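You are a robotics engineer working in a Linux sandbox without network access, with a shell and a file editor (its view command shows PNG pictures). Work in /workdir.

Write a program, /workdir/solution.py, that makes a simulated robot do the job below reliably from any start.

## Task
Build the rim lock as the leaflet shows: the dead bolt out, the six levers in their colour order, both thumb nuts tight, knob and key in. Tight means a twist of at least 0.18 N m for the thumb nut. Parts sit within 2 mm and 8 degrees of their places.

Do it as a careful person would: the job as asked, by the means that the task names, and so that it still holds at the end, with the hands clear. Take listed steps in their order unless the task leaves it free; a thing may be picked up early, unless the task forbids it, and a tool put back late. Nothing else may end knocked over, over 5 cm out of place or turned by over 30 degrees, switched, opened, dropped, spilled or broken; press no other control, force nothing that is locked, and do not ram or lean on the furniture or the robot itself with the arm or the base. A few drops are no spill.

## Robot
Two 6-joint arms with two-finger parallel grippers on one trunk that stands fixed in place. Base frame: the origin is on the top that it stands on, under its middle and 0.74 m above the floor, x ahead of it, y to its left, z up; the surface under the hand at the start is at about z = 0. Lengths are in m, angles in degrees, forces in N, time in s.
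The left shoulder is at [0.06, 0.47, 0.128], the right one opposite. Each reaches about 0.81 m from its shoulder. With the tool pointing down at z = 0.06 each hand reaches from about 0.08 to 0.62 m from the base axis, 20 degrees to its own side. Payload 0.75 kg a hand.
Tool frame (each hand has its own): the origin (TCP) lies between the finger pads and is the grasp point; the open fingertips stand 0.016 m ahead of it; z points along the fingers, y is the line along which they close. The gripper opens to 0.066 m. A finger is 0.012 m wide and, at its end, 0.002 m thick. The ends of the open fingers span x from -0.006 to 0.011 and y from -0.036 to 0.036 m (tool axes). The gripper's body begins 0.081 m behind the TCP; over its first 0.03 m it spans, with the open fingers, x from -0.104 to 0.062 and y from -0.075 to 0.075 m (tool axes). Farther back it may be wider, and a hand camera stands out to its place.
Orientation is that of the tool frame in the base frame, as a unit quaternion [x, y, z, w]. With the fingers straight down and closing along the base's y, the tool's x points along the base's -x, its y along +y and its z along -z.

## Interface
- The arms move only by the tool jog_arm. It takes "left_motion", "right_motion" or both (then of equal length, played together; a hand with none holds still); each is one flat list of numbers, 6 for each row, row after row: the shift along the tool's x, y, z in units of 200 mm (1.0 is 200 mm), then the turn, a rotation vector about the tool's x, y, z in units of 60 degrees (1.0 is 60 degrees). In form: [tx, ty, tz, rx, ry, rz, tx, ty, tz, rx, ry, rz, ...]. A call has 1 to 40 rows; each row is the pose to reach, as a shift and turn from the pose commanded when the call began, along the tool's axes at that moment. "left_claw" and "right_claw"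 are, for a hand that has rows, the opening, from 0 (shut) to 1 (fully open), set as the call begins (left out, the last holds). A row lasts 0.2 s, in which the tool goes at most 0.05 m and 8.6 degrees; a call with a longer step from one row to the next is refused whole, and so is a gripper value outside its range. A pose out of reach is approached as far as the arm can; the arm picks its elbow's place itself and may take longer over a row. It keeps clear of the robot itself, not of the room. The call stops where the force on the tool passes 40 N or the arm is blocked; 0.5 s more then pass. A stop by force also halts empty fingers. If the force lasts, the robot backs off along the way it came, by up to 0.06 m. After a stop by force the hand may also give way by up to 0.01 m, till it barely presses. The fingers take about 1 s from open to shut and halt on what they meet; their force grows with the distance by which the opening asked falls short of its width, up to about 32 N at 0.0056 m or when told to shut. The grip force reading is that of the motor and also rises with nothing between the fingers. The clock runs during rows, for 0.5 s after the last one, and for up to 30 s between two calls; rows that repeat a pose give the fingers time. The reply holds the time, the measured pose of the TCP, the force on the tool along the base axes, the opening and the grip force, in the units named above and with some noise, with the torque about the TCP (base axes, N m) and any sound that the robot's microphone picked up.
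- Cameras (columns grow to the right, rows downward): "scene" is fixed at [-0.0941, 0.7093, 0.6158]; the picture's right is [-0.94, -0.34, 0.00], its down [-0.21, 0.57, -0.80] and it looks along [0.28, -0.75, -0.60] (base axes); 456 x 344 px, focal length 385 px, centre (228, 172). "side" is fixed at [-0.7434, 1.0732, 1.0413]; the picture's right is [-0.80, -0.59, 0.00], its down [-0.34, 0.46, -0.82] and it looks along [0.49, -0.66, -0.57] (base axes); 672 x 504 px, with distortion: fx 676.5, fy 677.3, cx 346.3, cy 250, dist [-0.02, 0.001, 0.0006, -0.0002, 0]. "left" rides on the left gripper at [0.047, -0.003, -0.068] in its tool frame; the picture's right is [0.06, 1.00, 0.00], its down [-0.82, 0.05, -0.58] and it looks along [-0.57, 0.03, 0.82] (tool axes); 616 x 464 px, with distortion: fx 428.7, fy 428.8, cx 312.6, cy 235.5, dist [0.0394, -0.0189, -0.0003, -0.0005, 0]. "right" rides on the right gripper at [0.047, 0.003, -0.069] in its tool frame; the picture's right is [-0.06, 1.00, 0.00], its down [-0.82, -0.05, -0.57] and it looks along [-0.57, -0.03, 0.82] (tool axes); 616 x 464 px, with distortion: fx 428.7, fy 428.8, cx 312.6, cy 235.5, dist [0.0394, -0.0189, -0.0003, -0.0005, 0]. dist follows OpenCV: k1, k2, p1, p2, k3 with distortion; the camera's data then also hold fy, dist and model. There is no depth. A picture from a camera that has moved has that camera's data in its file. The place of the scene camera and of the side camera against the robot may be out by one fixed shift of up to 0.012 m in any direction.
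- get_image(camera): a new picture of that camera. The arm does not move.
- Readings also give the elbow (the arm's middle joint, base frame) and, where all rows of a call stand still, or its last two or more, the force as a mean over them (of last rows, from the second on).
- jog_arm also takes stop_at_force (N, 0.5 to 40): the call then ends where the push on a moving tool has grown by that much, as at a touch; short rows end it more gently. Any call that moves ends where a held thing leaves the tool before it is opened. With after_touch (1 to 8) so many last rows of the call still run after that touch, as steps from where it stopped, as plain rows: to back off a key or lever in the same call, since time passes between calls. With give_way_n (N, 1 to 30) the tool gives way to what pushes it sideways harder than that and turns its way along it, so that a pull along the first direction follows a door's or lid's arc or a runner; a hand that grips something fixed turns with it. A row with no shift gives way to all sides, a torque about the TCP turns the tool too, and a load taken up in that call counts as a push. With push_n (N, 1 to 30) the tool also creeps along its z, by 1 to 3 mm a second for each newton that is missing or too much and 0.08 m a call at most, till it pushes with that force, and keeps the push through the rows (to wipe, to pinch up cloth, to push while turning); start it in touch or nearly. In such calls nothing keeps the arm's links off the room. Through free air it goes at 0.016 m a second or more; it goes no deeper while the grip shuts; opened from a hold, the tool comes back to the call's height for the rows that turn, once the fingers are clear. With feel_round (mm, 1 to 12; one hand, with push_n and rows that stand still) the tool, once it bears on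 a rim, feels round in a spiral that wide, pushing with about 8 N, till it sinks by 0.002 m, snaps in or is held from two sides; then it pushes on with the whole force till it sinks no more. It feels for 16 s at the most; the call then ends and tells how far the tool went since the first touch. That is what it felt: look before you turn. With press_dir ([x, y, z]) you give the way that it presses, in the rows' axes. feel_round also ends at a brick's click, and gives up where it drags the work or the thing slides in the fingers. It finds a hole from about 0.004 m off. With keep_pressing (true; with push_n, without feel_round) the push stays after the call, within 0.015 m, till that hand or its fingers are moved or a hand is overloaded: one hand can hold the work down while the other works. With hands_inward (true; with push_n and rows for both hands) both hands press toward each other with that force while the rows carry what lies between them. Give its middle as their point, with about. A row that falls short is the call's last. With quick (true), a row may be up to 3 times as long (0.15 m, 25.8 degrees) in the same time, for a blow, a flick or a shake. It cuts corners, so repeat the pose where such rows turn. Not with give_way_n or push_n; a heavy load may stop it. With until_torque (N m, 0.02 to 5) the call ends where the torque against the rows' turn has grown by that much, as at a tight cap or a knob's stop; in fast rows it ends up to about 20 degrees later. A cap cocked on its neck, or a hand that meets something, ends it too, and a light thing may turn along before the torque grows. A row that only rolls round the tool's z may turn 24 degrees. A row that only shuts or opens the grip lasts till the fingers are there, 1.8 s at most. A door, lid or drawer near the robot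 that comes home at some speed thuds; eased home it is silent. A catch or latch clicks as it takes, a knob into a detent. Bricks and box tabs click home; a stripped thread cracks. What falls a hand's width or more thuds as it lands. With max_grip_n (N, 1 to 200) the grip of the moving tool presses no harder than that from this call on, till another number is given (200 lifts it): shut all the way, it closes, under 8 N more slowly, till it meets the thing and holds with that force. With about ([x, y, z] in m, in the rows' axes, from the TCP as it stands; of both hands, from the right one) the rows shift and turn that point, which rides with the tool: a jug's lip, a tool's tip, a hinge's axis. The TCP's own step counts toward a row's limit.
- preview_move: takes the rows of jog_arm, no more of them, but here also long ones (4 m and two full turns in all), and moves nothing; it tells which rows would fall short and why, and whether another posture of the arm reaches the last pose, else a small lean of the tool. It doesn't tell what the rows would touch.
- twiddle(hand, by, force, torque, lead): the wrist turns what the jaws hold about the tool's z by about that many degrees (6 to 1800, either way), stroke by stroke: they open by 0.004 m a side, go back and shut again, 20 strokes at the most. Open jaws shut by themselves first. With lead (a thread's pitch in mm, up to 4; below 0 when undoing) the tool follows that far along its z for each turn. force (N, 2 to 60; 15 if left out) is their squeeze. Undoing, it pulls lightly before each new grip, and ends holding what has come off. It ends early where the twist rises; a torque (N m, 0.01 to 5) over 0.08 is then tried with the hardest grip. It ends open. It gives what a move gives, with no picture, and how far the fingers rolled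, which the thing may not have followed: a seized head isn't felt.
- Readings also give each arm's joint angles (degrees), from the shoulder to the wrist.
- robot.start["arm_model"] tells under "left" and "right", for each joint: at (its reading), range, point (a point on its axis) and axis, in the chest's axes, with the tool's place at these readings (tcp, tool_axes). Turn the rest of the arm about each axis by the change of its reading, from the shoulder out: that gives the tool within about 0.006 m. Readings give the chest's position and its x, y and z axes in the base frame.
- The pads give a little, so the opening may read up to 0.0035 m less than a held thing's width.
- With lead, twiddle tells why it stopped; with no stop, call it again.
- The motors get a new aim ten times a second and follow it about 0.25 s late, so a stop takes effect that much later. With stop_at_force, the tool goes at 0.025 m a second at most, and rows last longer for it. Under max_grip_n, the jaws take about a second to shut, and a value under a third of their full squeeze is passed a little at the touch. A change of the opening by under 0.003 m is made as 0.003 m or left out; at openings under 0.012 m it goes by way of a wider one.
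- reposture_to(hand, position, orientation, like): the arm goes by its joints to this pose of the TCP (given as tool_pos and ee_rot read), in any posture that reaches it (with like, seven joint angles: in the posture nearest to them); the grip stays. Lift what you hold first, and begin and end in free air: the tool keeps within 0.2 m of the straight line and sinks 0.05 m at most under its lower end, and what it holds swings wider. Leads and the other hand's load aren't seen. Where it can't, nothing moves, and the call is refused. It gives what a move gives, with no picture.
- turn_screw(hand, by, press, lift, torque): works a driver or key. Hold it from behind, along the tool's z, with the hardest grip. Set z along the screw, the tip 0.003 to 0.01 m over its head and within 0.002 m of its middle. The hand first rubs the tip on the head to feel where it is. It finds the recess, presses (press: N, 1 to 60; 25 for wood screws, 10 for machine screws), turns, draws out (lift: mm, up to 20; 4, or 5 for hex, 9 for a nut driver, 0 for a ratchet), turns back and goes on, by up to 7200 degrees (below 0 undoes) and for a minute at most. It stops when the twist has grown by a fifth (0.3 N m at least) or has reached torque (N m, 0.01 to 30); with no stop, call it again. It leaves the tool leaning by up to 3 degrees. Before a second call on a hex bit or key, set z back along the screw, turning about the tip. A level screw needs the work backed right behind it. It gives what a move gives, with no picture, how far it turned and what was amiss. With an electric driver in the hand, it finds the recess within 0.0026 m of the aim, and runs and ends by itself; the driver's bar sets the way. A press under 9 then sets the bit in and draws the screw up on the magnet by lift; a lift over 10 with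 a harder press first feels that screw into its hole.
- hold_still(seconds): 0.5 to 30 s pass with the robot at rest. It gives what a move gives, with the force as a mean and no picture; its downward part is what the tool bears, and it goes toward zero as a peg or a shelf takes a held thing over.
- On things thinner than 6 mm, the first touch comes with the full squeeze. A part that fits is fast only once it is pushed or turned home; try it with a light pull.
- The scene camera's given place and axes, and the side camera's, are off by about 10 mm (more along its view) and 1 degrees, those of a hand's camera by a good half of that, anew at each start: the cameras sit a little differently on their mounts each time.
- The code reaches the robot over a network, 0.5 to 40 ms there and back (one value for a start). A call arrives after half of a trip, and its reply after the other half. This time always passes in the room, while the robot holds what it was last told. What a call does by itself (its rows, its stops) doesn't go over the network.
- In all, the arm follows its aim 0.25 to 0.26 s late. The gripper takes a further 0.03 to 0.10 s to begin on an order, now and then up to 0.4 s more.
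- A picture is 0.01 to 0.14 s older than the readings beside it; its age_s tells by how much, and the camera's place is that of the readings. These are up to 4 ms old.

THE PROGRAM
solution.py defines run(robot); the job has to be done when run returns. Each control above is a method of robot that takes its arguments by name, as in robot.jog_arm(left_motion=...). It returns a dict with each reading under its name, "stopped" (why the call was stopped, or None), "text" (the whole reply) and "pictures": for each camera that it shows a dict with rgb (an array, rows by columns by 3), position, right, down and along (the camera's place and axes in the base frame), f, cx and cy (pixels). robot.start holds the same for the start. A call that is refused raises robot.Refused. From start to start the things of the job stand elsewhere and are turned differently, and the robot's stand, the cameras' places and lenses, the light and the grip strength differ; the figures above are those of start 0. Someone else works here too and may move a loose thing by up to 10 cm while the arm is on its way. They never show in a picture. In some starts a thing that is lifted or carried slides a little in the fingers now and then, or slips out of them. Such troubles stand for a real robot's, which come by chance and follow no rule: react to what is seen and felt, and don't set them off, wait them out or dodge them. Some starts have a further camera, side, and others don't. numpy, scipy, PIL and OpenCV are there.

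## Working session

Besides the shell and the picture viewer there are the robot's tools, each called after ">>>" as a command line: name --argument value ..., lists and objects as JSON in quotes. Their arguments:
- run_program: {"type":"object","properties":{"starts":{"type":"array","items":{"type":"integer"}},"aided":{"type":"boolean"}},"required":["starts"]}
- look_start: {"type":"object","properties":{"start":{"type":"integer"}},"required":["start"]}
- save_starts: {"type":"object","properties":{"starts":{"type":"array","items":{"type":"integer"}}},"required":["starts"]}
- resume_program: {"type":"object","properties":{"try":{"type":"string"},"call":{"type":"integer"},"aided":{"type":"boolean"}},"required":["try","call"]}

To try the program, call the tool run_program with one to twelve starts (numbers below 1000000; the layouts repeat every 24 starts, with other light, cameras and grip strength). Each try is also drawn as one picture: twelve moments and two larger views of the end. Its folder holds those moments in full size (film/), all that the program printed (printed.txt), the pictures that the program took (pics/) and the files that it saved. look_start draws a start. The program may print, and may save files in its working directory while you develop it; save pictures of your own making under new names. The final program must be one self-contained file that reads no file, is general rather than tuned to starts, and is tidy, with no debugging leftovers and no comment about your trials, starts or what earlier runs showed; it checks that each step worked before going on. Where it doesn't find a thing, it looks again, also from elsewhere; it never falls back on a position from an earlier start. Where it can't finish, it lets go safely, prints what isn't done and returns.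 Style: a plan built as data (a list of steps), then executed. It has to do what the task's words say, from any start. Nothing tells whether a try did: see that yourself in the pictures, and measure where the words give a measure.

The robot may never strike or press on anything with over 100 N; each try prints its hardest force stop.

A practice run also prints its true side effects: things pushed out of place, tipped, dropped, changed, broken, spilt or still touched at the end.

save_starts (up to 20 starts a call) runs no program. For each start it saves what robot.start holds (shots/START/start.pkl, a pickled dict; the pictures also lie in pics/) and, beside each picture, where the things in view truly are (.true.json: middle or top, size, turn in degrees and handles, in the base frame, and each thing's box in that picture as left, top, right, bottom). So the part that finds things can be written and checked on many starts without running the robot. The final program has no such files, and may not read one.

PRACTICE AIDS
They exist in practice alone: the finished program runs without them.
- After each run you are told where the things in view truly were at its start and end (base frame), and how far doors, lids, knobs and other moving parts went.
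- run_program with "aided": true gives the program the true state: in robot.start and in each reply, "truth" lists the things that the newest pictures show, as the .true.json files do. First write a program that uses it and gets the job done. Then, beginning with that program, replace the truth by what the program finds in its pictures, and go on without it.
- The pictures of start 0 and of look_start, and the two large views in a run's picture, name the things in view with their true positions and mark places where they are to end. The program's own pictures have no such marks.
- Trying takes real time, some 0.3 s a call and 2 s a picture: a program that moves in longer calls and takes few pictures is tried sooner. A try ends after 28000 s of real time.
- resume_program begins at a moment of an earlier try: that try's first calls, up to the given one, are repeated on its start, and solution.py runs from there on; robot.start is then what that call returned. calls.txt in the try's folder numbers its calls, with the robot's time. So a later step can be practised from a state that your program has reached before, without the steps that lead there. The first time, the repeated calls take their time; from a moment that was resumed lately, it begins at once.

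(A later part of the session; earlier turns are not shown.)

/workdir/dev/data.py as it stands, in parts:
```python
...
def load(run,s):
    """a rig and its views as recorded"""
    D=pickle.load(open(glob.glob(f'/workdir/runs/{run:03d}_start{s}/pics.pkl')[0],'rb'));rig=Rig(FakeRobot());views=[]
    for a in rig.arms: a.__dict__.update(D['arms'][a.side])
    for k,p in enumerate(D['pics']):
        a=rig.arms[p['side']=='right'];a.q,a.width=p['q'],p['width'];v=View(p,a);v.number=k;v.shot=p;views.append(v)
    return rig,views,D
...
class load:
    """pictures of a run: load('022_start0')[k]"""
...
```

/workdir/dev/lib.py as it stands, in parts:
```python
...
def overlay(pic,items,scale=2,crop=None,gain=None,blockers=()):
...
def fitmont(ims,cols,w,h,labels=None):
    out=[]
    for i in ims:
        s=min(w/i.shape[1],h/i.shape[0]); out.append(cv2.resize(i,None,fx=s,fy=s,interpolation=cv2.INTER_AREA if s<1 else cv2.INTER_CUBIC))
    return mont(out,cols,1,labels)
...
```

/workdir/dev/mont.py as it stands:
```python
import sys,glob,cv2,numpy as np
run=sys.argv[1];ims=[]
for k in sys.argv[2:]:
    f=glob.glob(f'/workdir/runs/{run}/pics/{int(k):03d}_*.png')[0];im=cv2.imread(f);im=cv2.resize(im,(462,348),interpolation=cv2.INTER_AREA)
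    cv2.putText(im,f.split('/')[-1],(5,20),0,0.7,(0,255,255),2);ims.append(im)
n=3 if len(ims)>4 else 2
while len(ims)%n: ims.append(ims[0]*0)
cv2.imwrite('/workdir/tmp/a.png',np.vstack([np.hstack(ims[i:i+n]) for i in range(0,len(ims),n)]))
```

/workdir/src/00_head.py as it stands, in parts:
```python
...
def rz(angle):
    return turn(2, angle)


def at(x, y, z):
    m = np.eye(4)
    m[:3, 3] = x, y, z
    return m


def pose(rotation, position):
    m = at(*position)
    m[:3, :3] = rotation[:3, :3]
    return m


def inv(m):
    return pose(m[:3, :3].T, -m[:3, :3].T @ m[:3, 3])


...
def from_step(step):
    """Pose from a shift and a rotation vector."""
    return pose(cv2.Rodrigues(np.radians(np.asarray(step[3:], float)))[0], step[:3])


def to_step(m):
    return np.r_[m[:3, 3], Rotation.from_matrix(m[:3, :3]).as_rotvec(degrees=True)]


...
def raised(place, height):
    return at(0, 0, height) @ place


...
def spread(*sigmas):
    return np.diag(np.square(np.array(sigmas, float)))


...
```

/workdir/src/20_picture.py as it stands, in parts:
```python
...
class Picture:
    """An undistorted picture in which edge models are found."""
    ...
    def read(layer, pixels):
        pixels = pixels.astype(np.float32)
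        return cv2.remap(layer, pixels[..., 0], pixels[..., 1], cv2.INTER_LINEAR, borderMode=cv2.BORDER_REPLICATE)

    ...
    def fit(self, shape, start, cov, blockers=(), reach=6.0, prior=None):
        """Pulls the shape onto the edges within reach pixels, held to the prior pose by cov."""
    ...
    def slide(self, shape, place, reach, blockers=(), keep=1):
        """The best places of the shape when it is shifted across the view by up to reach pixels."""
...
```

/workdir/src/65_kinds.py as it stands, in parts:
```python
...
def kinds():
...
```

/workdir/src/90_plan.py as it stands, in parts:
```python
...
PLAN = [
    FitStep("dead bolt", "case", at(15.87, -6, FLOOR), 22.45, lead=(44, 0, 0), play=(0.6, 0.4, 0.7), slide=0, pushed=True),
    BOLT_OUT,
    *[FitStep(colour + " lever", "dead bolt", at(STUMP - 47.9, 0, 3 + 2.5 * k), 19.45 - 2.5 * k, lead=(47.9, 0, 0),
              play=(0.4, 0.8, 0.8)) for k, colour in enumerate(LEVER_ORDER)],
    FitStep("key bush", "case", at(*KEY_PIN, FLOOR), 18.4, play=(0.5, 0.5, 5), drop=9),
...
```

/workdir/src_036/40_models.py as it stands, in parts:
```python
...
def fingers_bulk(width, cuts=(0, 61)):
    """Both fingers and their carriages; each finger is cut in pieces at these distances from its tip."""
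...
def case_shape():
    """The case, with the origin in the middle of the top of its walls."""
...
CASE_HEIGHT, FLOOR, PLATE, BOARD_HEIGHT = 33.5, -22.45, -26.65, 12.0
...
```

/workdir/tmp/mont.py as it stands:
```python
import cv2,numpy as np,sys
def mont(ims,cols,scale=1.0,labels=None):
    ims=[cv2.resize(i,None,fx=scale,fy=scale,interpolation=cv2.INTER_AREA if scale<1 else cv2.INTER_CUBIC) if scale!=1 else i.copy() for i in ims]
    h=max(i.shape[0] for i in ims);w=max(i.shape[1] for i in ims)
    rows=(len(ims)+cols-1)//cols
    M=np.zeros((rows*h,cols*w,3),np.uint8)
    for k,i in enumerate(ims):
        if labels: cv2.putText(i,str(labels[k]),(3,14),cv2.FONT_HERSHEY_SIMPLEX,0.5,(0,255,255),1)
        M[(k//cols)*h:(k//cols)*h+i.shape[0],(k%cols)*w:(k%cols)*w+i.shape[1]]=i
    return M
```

View /workdir/tmp/a.png

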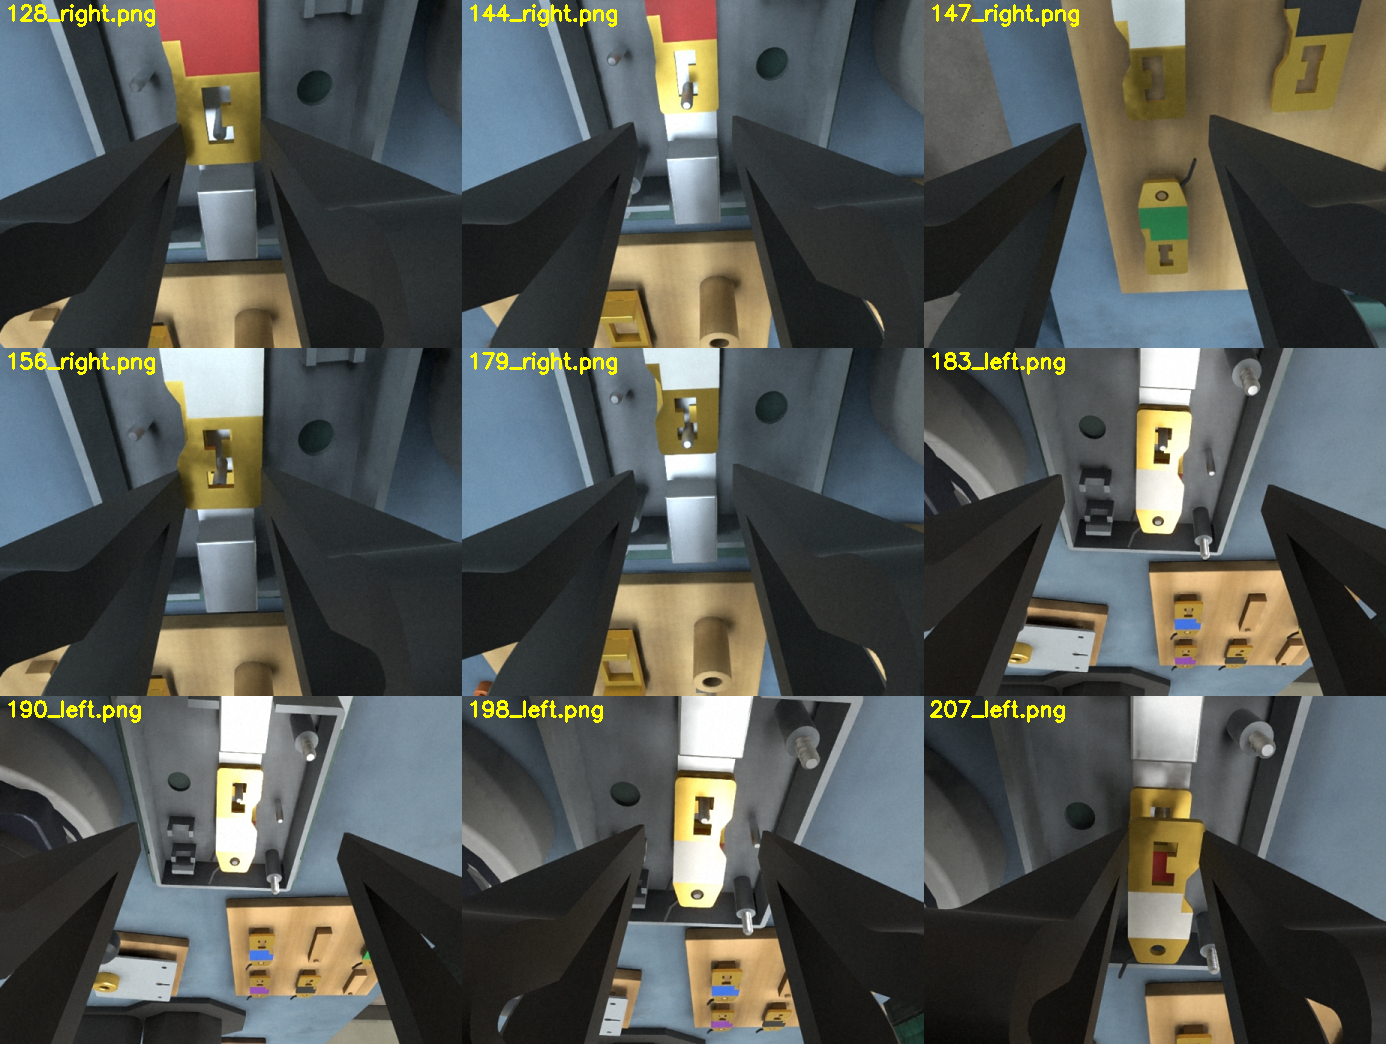

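```bash
cd /workdir && cat > tmp/t30.py <<'EOF'
import glob,pickle,re,numpy as np
for d in sorted(glob.glob('runs/03[0-6]*')+glob.glob('runs/02[5-9]*')):
    try: L=open(d+'/log.txt').read();D=pickle.load(open(d+'/pics.pkl','rb'))
    except Exception: continue
    st={int(m[1]):int(m[2]) for m in re.finditer(r'==== step (\d+) .*?call (\d+)',L)}
    out=[]
    for k in range(2,8):
        if k in st and k+1 in st:
            ps=[p for p in D['pics'] if st[k]<p['call']<=st[k+1] and p['held']]
            seg=L.split(f'==== step {k} ')[1].split('==== step')[0]
            if ps and 'INJECT' not in seg:
                H=ps[0]['held'][1];out.append(('P' if H[0,0]>0 else 'n')+ps[0]['side'][0]+str(st[k+1]-st[k])+'!'*seg.count('SNAG'))
    if out: print(d[5:],*out)
EOF
python3 tmp/t30.py; grep -n "def lever_shape" -A14 src/40_models.py; grep -n "^PIVOT\|^STUMP\|FOLLOWER_HOLE =\|FOLLOWER_HOLE,.* = \|PIVOT,.* = " src/*.py
```

```text
027_start26 nl25 nl27 nl29 nl29 nl26 nl28
027_start29 nl20 nl23 nl27 nl25 nl24 nl20
027_start31 nl27 nl22 nl31 nl29 nl22 nl24
027_start33 nl25 nl25 nl22 nl31 nl30 nl19
027_start41 nl28 nl26 nl29 nl25 nl19 nl23
027_start46 nr21 nr24 nr31 nr27 nr22 nr23
030_start48 nl22 nl77! nl24 nl27 nl31 nl27
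030_start58 nl28 nl26 nl30 nl25 nl27 nl43
030_start59 nl27 nl27 nl21 nl36 nl26 nl21
030_start62 nl29 nl21 nl27 nl39 nl22 nl25
030_start66 nl28 nl32 nl35 nl22 nl21 nl23
036_start1006 nr22 nr26 nr24 nr27 nr24 nr22
036_start1010 nl27 nl35 nl23 nl23 nl20 nl24
036_start1015 nl24 nl24 nl24 nl24 nl26 nl27
036_start1026 nl24 nl27 nl22 nl30 nl21 nl25
036_start1031 nl29 nl69! nl22 nl28 nl61! nl37
036_start1053 nl28 nl28 nl27 nl26 nl22 nl24
036_start1072 nr25 nr25 nr24 nr30 nr24 nr26
036_start63 nl24 nl25 nl28 nl29 nl23 nl25
036_start66 nl24 nl29 nl24 nl38 nl27 nl28
102:def lever_shape():
103-    """A lever without its belly and gate, which differ from one to the next."""
104-    nose, top = rectangle(0, 57.9, -12, 12, 2.5), LEVER_THICKNESS
105-    tail = [(6, 12), (-6.5, 8.5), (-8, 6.7), (-8, -6.7), (-6.5, -8.5), (6, -12), (20.9, -12), (42, -12)]
106-    s = Shape().prism(np.vstack([nose[:5], tail, nose[15:]]), 0, top, solid=False).rod(0, 0, 3.27, 0, top, hole=True)
107-    s.edges = s.edges[(s.edges[:, :2, 0].min(axis=1) < 20) | (s.edges[:, :2, 0].max(axis=1) > 43)]
108-    s.bulk(6, 57, -11.9, 11.9, 0, top).bulk(-7, 6, -8.4, 8.4, 0, top)
109-    cuts = [[(20.9, -12), (20.9, -7.45), (29.9, -7.45)]]
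110-    cuts += [[(a, 3.8), (b, 3.8), (b, -3.8), (a, -3.8)] for a, b in ((38.5, 33.2), (45.5, 50.6))]
111-    for cut in cuts:
112-        s.mark([(x, y, top) for x, y in cut]).mark([(x, y, 0) for x, y in cut], (0, 0, -1))
113-    return s.mark([(7, -12, top), (7, 12, top)]).mark([(29.9, -7.45, top), (29.9, 12, top)])
114-
115-
116-def ring_shape(outer, inner, z0, z1):
src/40_models.py:204:PIVOT, FOLLOWER_HOLE, STUDS = (-34, -6), (8, 28), ((47, -33), (-48, -33))
src/40_models.py:206:STUMP, LEVER_THICKNESS, COVER_THICKNESS = -1.85, 2.5, 2.5
```

```bash
cd /workdir && python3 - <<'EOF'
import json,glob,numpy as np
np.set_printoptions(precision=1,suppress=True)
for k in (141,168,202,231,261,289,321,385,416,446,475,505,558,587,619,648,676,703,736,757,792):
    f=glob.glob(f'runs/040_start2012/pics/{k:03d}_*.json')[0];p=json.load(open(f));print(k,np.array(p['position'])*1000,np.degrees(p['along']),np.degrees(p['right']))
EOF
python3 dev/mont.py 040_start2012 231 321 416 475 505 587 648 676 736
```

```text
141 [168.3  20.5 123.4] [  4.5 -32.2 -47.2] [56.8  7.6  0.3]
168 [171.   19.2 121. ] [  4.2 -31.7 -47.5] [56.8  7.3  0.2]
202 [169.6  17.3 128.5] [  4.5 -32.8 -46.8] [56.7  8.1 -0.3]
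231 [170.4  23.1 127.6] [  4.3 -34.6 -45.4] [56.8  7.8 -0.5]
261 [171.2  24.5 126.9] [  4.4 -35.5 -44.8] [56.8  7.4 -0.3]
289 [170.2  27.  125.5] [  4.2 -36.7 -43.8] [56.8  7.4 -0.8]
321 [170.1  31.1 121. ] [  4.7 -38.7 -42. ] [56.8  7.7 -0.8]
385 [172.6  23.4 131.7] [  4.2 -33.  -46.7] [56.9  7.1  0.1]
416 [171.1  23.4 129.9] [  4.5 -33.8 -46. ] [56.8  7.8 -0.3]
446 [170.8  28.9 129.4] [  4.5 -35.7 -44.6] [56.8  7.6 -0.4]
475 [170.5  32.9 127.4] [  4.8 -37.6 -43. ] [56.7  8.1 -0.8]
505 [169.7  37.3 123.2] [  4.7 -39.6 -41.2] [56.8  7.5 -0.8]
558 [168.5  31.8 124.9] [  4.4 -32.4 -47.1] [56.8  7.6  0.1]
587 [172.   27.7 128.7] [  4.2 -33.2 -46.5] [56.8  7.4 -0.1]
619 [170.5  29.3 128.3] [  4.4 -34.  -45.9] [56.7  8.1 -0.6]
648 [170.9  28.  128.3] [  4.1 -34.5 -45.6] [56.8  7.7 -0.8]
676 [171.9  31.7 127.9] [  4.1 -35.6 -44.7] [56.7  7.9 -1. ]
703 [170.7  34.4 123.1] [  4.  -36.7 -43.8] [56.7  7.9 -1.4]
736 [166.5  22.6 121.3] [  3.7 -31.3 -47.9] [56.9  7.  -0.2]
757 [170.   21.6 126.5] [  4.5 -32.8 -46.8] [56.8  7.8 -0. ]
792 [169.6  23.5 122.2] [  3.6 -31.5 -47.7] [56.9  7.  -0.3]
```

View /workdir/tmp/a.png

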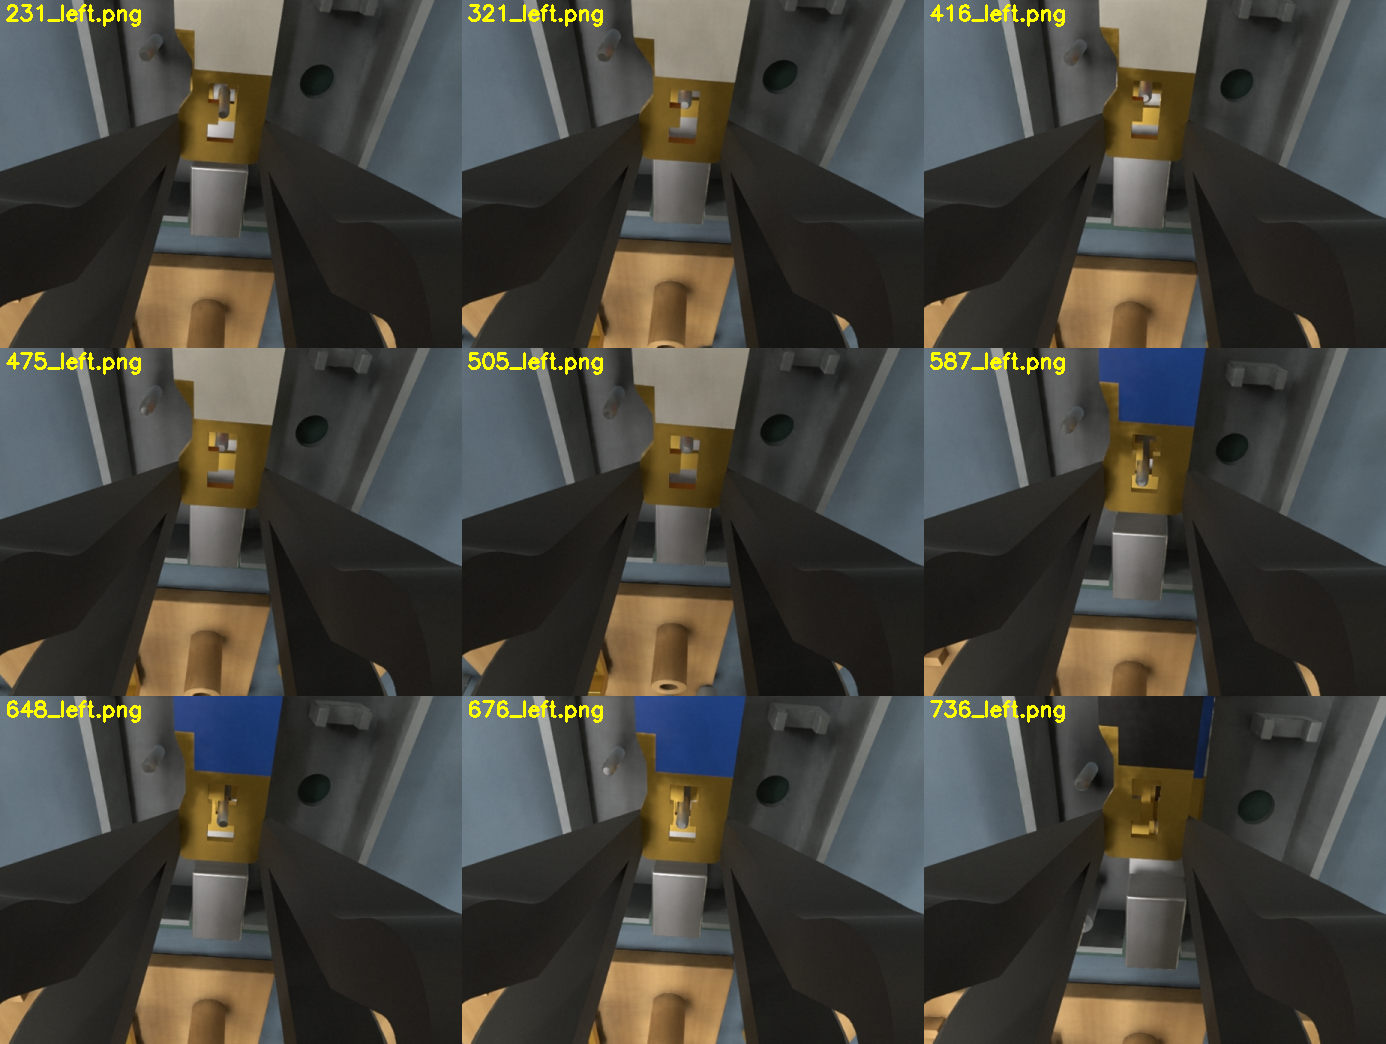

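```bash
cd /workdir && cat src/20_picture.py; cat > tmp/t31.py <<'EOF'
exec(open('/workdir/dev/data.py').read())
def get(run,k):
    f=glob.glob(f'/workdir/runs/{run}/pics/{int(k):03d}_*.png')[0];p=json.load(open(f[:-3]+'json'));p['rgb']=cv2.imread(f)[:,:,::-1].copy()
    return Picture(p),from_step(to_step(pose(np.array([p['right'],p['down'],p['along']]).T,np.array(p['position'])*1000)))
run='040_start2012';K=kinds();sh=case_shape();lv=K['red lever'].shape;bolt=K['dead bolt'].shape
C=at(183,-10,CASE_HEIGHT)@rz(-90)
D=load('036_start63');Y=[p for p in D.pics if p['held'] and 'lever' in p['held'][0]][0];H=inv(Y['Y'])@Y['held'][1];Y=Y['Y']
pic,cam=get(run,154);bl=[(fingers_bulk(30),inv(Y),2.5)]
best=max([pic.fit(sh,m,spread(10,10,10,4,4,4),bl,reach=12) for dz in (-8,0,8) for a in (-4,0,4) for _,m in pic.slide(sh,inv(cam)@raised(C,dz)@rz(a),70,bl,3)],key=lambda f:f.score)
C=cam@best.place;print(best.score,to_step(C));ims=[]
for k in (141,168,202,231,289,385,558,587):
    pic,cam=get(run,k);bl=[(fingers_bulk(24),inv(Y),2.5)]
    L=max([pic.fit(lv,m,spread(3,3,3,4,4,4),bl,reach=12) for _,m in pic.slide(lv,H,40,bl,5)],key=lambda f:f.score)
    bl.append((lv,L.place,1.5));M=inv(cam)@C
    fs=[pic.fit(sh,m,spread(3,3,3,1.5,1.5,1.5),bl,reach=8) for _,m in pic.slide(sh,M,30,bl,5)];F=max(fs,key=lambda f:f.score)
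    S=F.place@PLAN[0].seat
    bs=[pic.fit(bolt,m,spread(3,1,.1,.1,.1,1),bl+[(sh,F.place,-.1)],reach=6) for m in [S@at(x,0,0) for x in (-4,-2,0,2,4,6)]]
    print(k,'lever',round(L.score,2),to_step(inv(S@PLAN[3].seat)@L.place).round(1),'case',round(F.score,2),F.count,to_step(inv(M)@F.place).round(1),'bolt',[(round(b.score,2),round(to_step(inv(S)@b.place)[0],1)) for b in bs])
    ims.append(overlay(pic,[(sh,F.place),(bolt,S)],1,blockers=bl))
cv2.imwrite('tmp/a.png',fitmont(ims[1:3]+ims[5:7],2,616,464))
EOF
python3 tmp/t31.py
```

```text
# ---------------------------------------------------------------- pictures

class Fit:
    """A pose in the camera, what the picture alone says about it, and how well the edges matched."""

    def __init__(self, place, info=np.zeros((6, 6)), pull=np.zeros(6), score=0.0, count=0):
        self.place, self.info, self.pull, self.score, self.count = place, info, pull, score, count
        self.evidence = count * (score - 0.25)

    @property
    def distinct(self):
        """From 1 down to 0, where the matched edges all run one way: any straight line would do for those."""
        _, lesser, greater = np.linalg.eigvalsh(self.info[:3, :3])
        return min(1, 12 * lesser / max(greater, 1e-9))


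class Picture:
    """An undistorted picture in which edge models are found."""

    def __init__(self, shot):
        self.focal = np.array([shot["f"], shot.get("fy", shot["f"])])
        self.centre = np.array([shot["cx"], shot["cy"]])
        self.size = shot["rgb"].shape[1::-1]
        lens = np.array([[self.focal[0], 0, self.centre[0]], [0, self.focal[1], self.centre[1]], [0, 0, 1]])
        maps = cv2.initUndistortRectifyMap(lens, np.array(shot.get("dist", np.zeros(5)), float), None, lens,
                                           self.size, cv2.CV_32FC1)
        raw = cv2.remap(shot["rgb"].astype(np.float32), *maps, cv2.INTER_CUBIC, borderMode=cv2.BORDER_REPLICATE)
        self.rgb = cv2.GaussianBlur(np.clip(raw, 0, 255), (0, 0), 0.8)
        self.slopes = [cv2.Scharr(self.rgb, cv2.CV_32F, *d) / 32 for d in ((1, 0), (0, 1))]
        level = cv2.GaussianBlur(self.rgb.mean(axis=2), (0, 0), 2)
        self.grain = float(np.percentile(np.linalg.norm(self.slopes[0], axis=2), 35))
        self.faint = (0.5 + 1.6 * self.grain + 0.02 * level).astype(np.float32)
        axes = np.c_[shot["right"], shot["down"], shot["along"]]
        self.given = pose(Rotation.from_matrix(axes).as_matrix(), np.array(shot["position"]) * 1000)

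    def project(self, points):
        return points[..., :2] / np.maximum(points[..., 2:], 1e-3) * self.focal + self.centre

    def rays(self, pixels):
        flat = (np.asarray(pixels, float) - self.centre) / self.focal
        return np.concatenate([flat, np.ones_like(flat[..., :1])], axis=-1)

    def inside(self, pixels, border=4):
        return np.all((pixels > border) & (pixels < np.array(self.size) - 1 - border), axis=-1)

    @staticmethod
    def read(layer, pixels):
        pixels = pixels.astype(np.float32)
        return cv2.remap(layer, pixels[..., 0], pixels[..., 1], cv2.INTER_LINEAR, borderMode=cv2.BORDER_REPLICATE)

    def clear(self, seen, blockers):
        """Which points, given in the camera, are in the picture and behind no blocker: (shape, place, margin)."""
        keep = (seen[:, 2] > 20) & self.inside(self.project(seen))
        for other, where, margin in blockers:
            k = np.flatnonzero(keep)
            keep[k] = ~other.hides(inv(where)[:3, 3], apply(inv(where), seen[k]), margin)
        return keep

    def visible(self, shape, place, blockers=()):
        index, along = shape.seen_from(inv(place)[:3, 3])
        keep = self.clear(apply(place, shape.points(index, along)), blockers)
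        return index[keep], along[keep]

    def outline(self, shape, place, index, along):
        """Pixels of edge samples, and the edges' normals there."""
        points = shape.points(index, along)
        pixels = self.project(apply(place, points))
        ahead = self.project(apply(place, points + 0.1 * unit(shape.edges[index, 1] - shape.edges[index, 0])))
        return points, pixels, unit(ahead - pixels)[:, ::-1] * [1, -1]

    def across(self, pixels, normals):
        """Slope across edges with these normals, and how sure it is (0 to 1) that one runs there."""
        gx, gy = (self.read(s, pixels) for s in self.slopes)
        nx, ny = normals[:, None, :1], normals[:, None, 1:]
        slope = np.linalg.norm(gx * nx + gy * ny, axis=-1)
        clean = np.maximum(slope - 1.2 * np.linalg.norm(gy * nx - gx * ny, axis=-1), 0) ** 2
        return slope, clean / (clean + self.read(self.faint, pixels) ** 2)

    def edges_near(self, pixels, normals, reach):
        """For each sample the offsets of the edges found along its normal, and their weights."""
        offsets = np.arange(-int(reach) - 1, int(reach) + 2, dtype=float)
        slope, sure = self.across(pixels[:, None] + offsets[None, :, None] * normals[:, None], normals)
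        a, b, c = slope[:, :-2], slope[:, 1:-1], slope[:, 2:]
        peak = (b > a) & (b >= c)
        fine = np.where(peak, 0.5 * (a - c) / np.minimum(a - 2 * b + c, -1e-6), 0)
        return offsets[1:-1] + fine, peak * sure[:, 1:-1]

    def rates(self, place, points, normals):
        """How many pixels each sample moves along its normal for a step of the shape in its own axes."""
        seen = apply(place, points)
        scaled = normals * self.focal / seen[:, 2:]
        g = np.c_[scaled, -np.sum(scaled * seen[:, :2], axis=1) / seen[:, 2]] @ place[:3, :3]
        return np.c_[g, np.radians(np.cross(points, g))]

    def fit(self, shape, start, cov, blockers=(), reach=6.0, prior=None):
        """Pulls the shape onto the edges within reach pixels, held to the prior pose by cov."""
        stiff, prior = np.linalg.inv(cov), start if prior is None else prior
        place, index = start, None
        for width in [w for w in (16, 9, 5, 2.5) if w < reach] + [1.4, 0.8]:
            if index is None or width > 2:
                index, along = self.visible(shape, place, blockers)
            if len(index) < 8:
                return Fit(start)
            points, pixels, normals = self.outline(shape, place, index, along)
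            offsets, sure = self.edges_near(pixels, normals, 2.5 * width + 1)
            rates, rows = self.rates(place, points, normals), np.arange(len(index))
            # the samples of one edge err together, and so count for less than their number
            share = 1 / (0.25 + 0.03 * np.bincount(index)[index]) / max(1.0, (width / 2) ** 2)
            away, step = to_step(inv(prior) @ place), np.zeros(6)
            for _ in range(5):
                miss = offsets - (rates @ step)[:, None]
                weights = sure / (1 + (miss / width) ** 2) ** 2
                best = weights.argmax(axis=1)
                w = weights[rows, best] * share
                info = rates.T @ (rates * w[:, None])
                step = np.linalg.solve(info + stiff, rates.T @ (w * offsets[rows, best]) - stiff @ away)
            place = place @ from_step(step)
        miss = offsets[rows, best] - rates @ step
        score = np.mean(sure[rows, best] * np.exp(-0.5 * (miss / 0.9) ** 2))
        return Fit(place, info, rates.T @ (w * miss), float(score), len(index))

    def slide(self, shape, place, reach, blockers=(), keep=1):
        """The best places of the shape when it is shifted across the view by up to reach pixels."""
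        index, along = self.visible(shape, place, blockers)
        if len(index) < 8:
            return []
        pick = np.linspace(0, len(index) - 1, min(len(index), 260)).astype(int)
        points, pixels, normals = self.outline(shape, place, index[pick], along[pick])
        steps = np.arange(-reach, reach + 1, 2.0)
        shifts = np.stack(np.meshgrid(steps, steps), axis=-1).reshape(-1, 2)
        score = np.array([self.across(pixels[:, None] + row, normals)[1].mean(axis=0) for row in np.split(shifts, len(steps))])
        peaks = np.flatnonzero(score >= cv2.dilate(score, np.ones((5, 5), np.uint8)))
        depth = apply(place, points)[:, 2].mean()
        return [(score.flat[k], at(*(shifts[k] / self.focal * depth), 0) @ place)
                for k in peaks[np.argsort(-score.flat[peaks])[:keep]]]


0.5618267055568054 [177.32 -11.55  33.89   0.04  -0.53 -86.42]
141 lever 0.84 [-2.3 -1.7 21.1 -0.5  1.1  0.2] case 0.53 486 [ 0.1 -0.3  0.2  0.1 -0.  -0.1] bolt [(0.73, np.float64(0.0)), (0.73, np.float64(0.0)), (0.73, np.float64(0.0)), (0.61, np.float64(1.1)), (0.61, np.float64(1.1)), (0.4, np.float64(8.2))]
168 lever 0.87 [-3.9  1.9 19.3 -0.4  1.7 -1.1] case 0.5 444 [-0.  -0.5  0.1  0.2  0.  -0. ] bolt [(0.74, np.float64(0.0)), (0.74, np.float64(0.0)), (0.74, np.float64(0.0)), (0.73, np.float64(0.0)), (0.61, np.float64(1.1)), (0.42, np.float64(7.9))]
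202 lever 0.83 [ 0.9 -0.5 28.7 -0.7  2.6  0. ] case 0.55 362 [-0.9 -0.3  0.3 -0.1  0.  -0.2] bolt [(0.75, np.float64(-0.6)), (0.75, np.float64(-0.6)), (0.74, np.float64(-0.5)), (0.61, np.float64(0.5)), (0.61, np.float64(0.5)), (0.41, np.float64(11.2))]
231 lever 0.84 [-1.8  0.4 28.4 -0.9  1.2 -0.4] case 0.49 388 [-0.7 -0.2  0.3 -0.1  0.  -0.2] bolt [(0.77, np.float64(-0.7)), (0.77, np.float64(-0.7)), (0.63, np.float64(0.4)), (0.63, np.float64(0.4)), (0.63, np.float64(0.4)), (0.42, np.float64(9.7))]
289 lever 0.65 [-1.7  0.3 32.2  2.5  7.6 -0.6] case 0.52 378 [-0.8 -0.2  0.2 -0.5  0.1 -0.2] bolt [(0.77, np.float64(-2.1)), (0.77, np.float64(-2.1)), (0.59, np.float64(-1.1)), (0.59, np.float64(-1.1)), (0.45, np.float64(8.5)), (0.45, np.float64(8.5))]
385 lever 0.81 [-4.9  3.  29.1  0.4  1.2 -1.2] case 0.48 395 [-0.9  0.4 -0.  -0.2 -0.1 -0.1] bolt [(0.67, np.float64(-4.5)), (0.61, np.float64(-4.5)), (0.61, np.float64(-4.5)), (0.62, np.float64(-4.5)), (0.33, np.float64(10.9)), (0.33, np.float64(10.9))]
558 lever 0.7 [-13.9  -0.9  27.4  -1.7   4.6  -0.7] case 0.47 423 [-1.1  0.5  0.   0.1  0.1 -0.1] bolt [(0.58, np.float64(-5.2)), (0.58, np.float64(-5.2)), (0.58, np.float64(-5.2)), (0.38, np.float64(-0.5)), (0.33, np.float64(2.4)), (0.29, np.float64(7.3))]
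587 lever 0.46 [-12.2   0.1  41.7  -1.3  -2.3  -0.7] case 0.54 374 [-1.   0.2  0.   0.  -0.  -0.1] bolt [(0.72, np.float64(-0.6)), (0.71, np.float64(-0.5)), (0.72, np.float64(-0.5)), (0.72, np.float64(-0.5)), (0.72, np.float64(-0.5)), (0.43, np.float64(10.8))]
```

View /workdir/tmp/a.png

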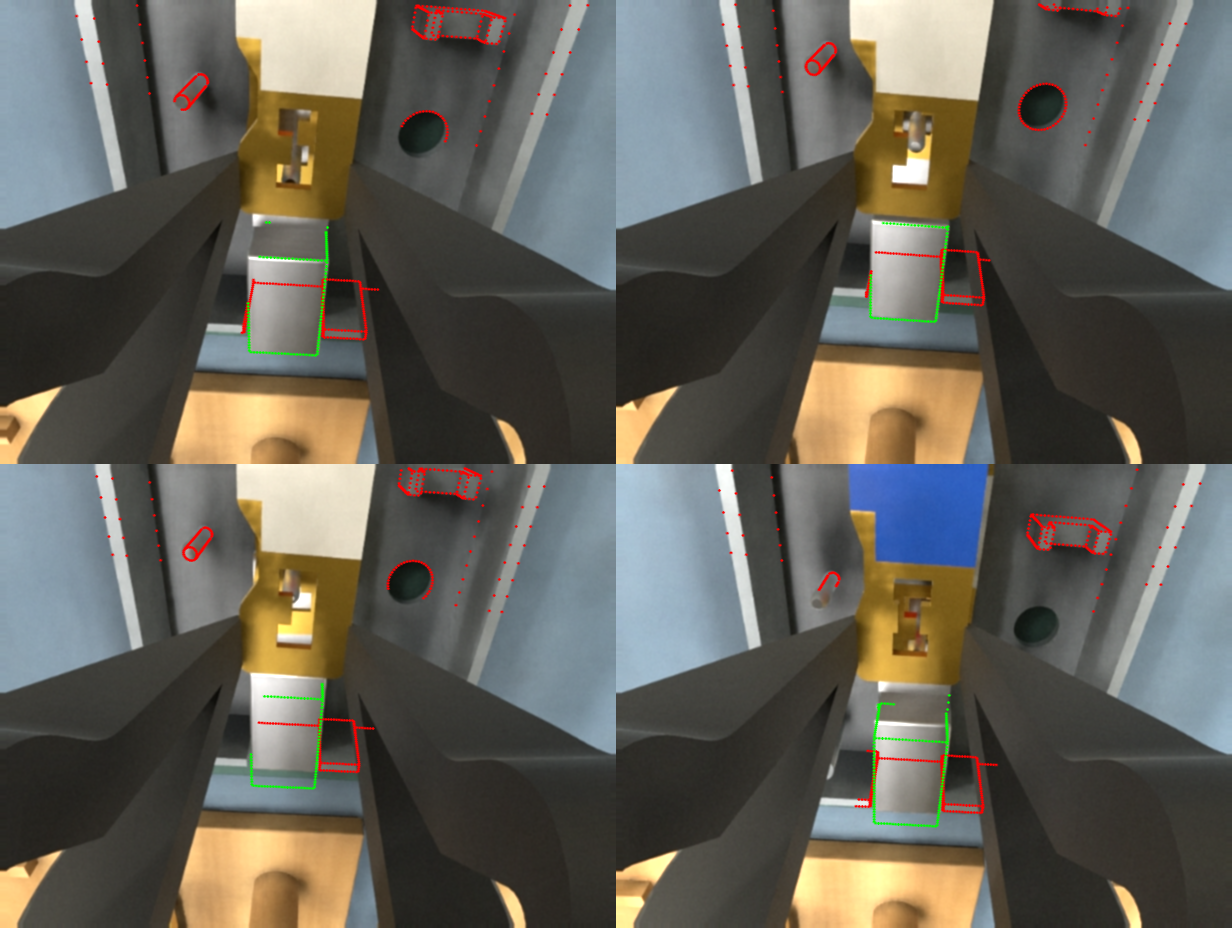

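```bash
cd /workdir && python3 - <<'EOF'
import cv2,glob,numpy as np
def cr(run,k,x,y,h=70):
    im=cv2.imread(glob.glob(f'runs/{run}/pics/{k:03d}_*.png')[0]);x=int(x*4/3);y=int(y*4/3);x=min(max(x,h),616-h);y=min(max(y,h),464-h)
    c=cv2.resize(im[y-h:y+h,x-h:x+h],(460,460),interpolation=cv2.INTER_CUBIC);c=(255*(c/255.)**0.6).astype(np.uint8);cv2.putText(c,str(k),(5,20),0,.7,(0,255,255),2);return c
r='040_start2008'
a=[cr(r,198,225,200),cr(r,183,225,175,55),cr(r,190,225,170,45),cr(r,147,245,190,55),cr(r,207,225,250),cr(r,217,225,200)]
cv2.imwrite('tmp/a.png',np.vstack([np.hstack(a[:3]),np.hstack(a[3:])]))
EOF
```

```text
(no output)
```

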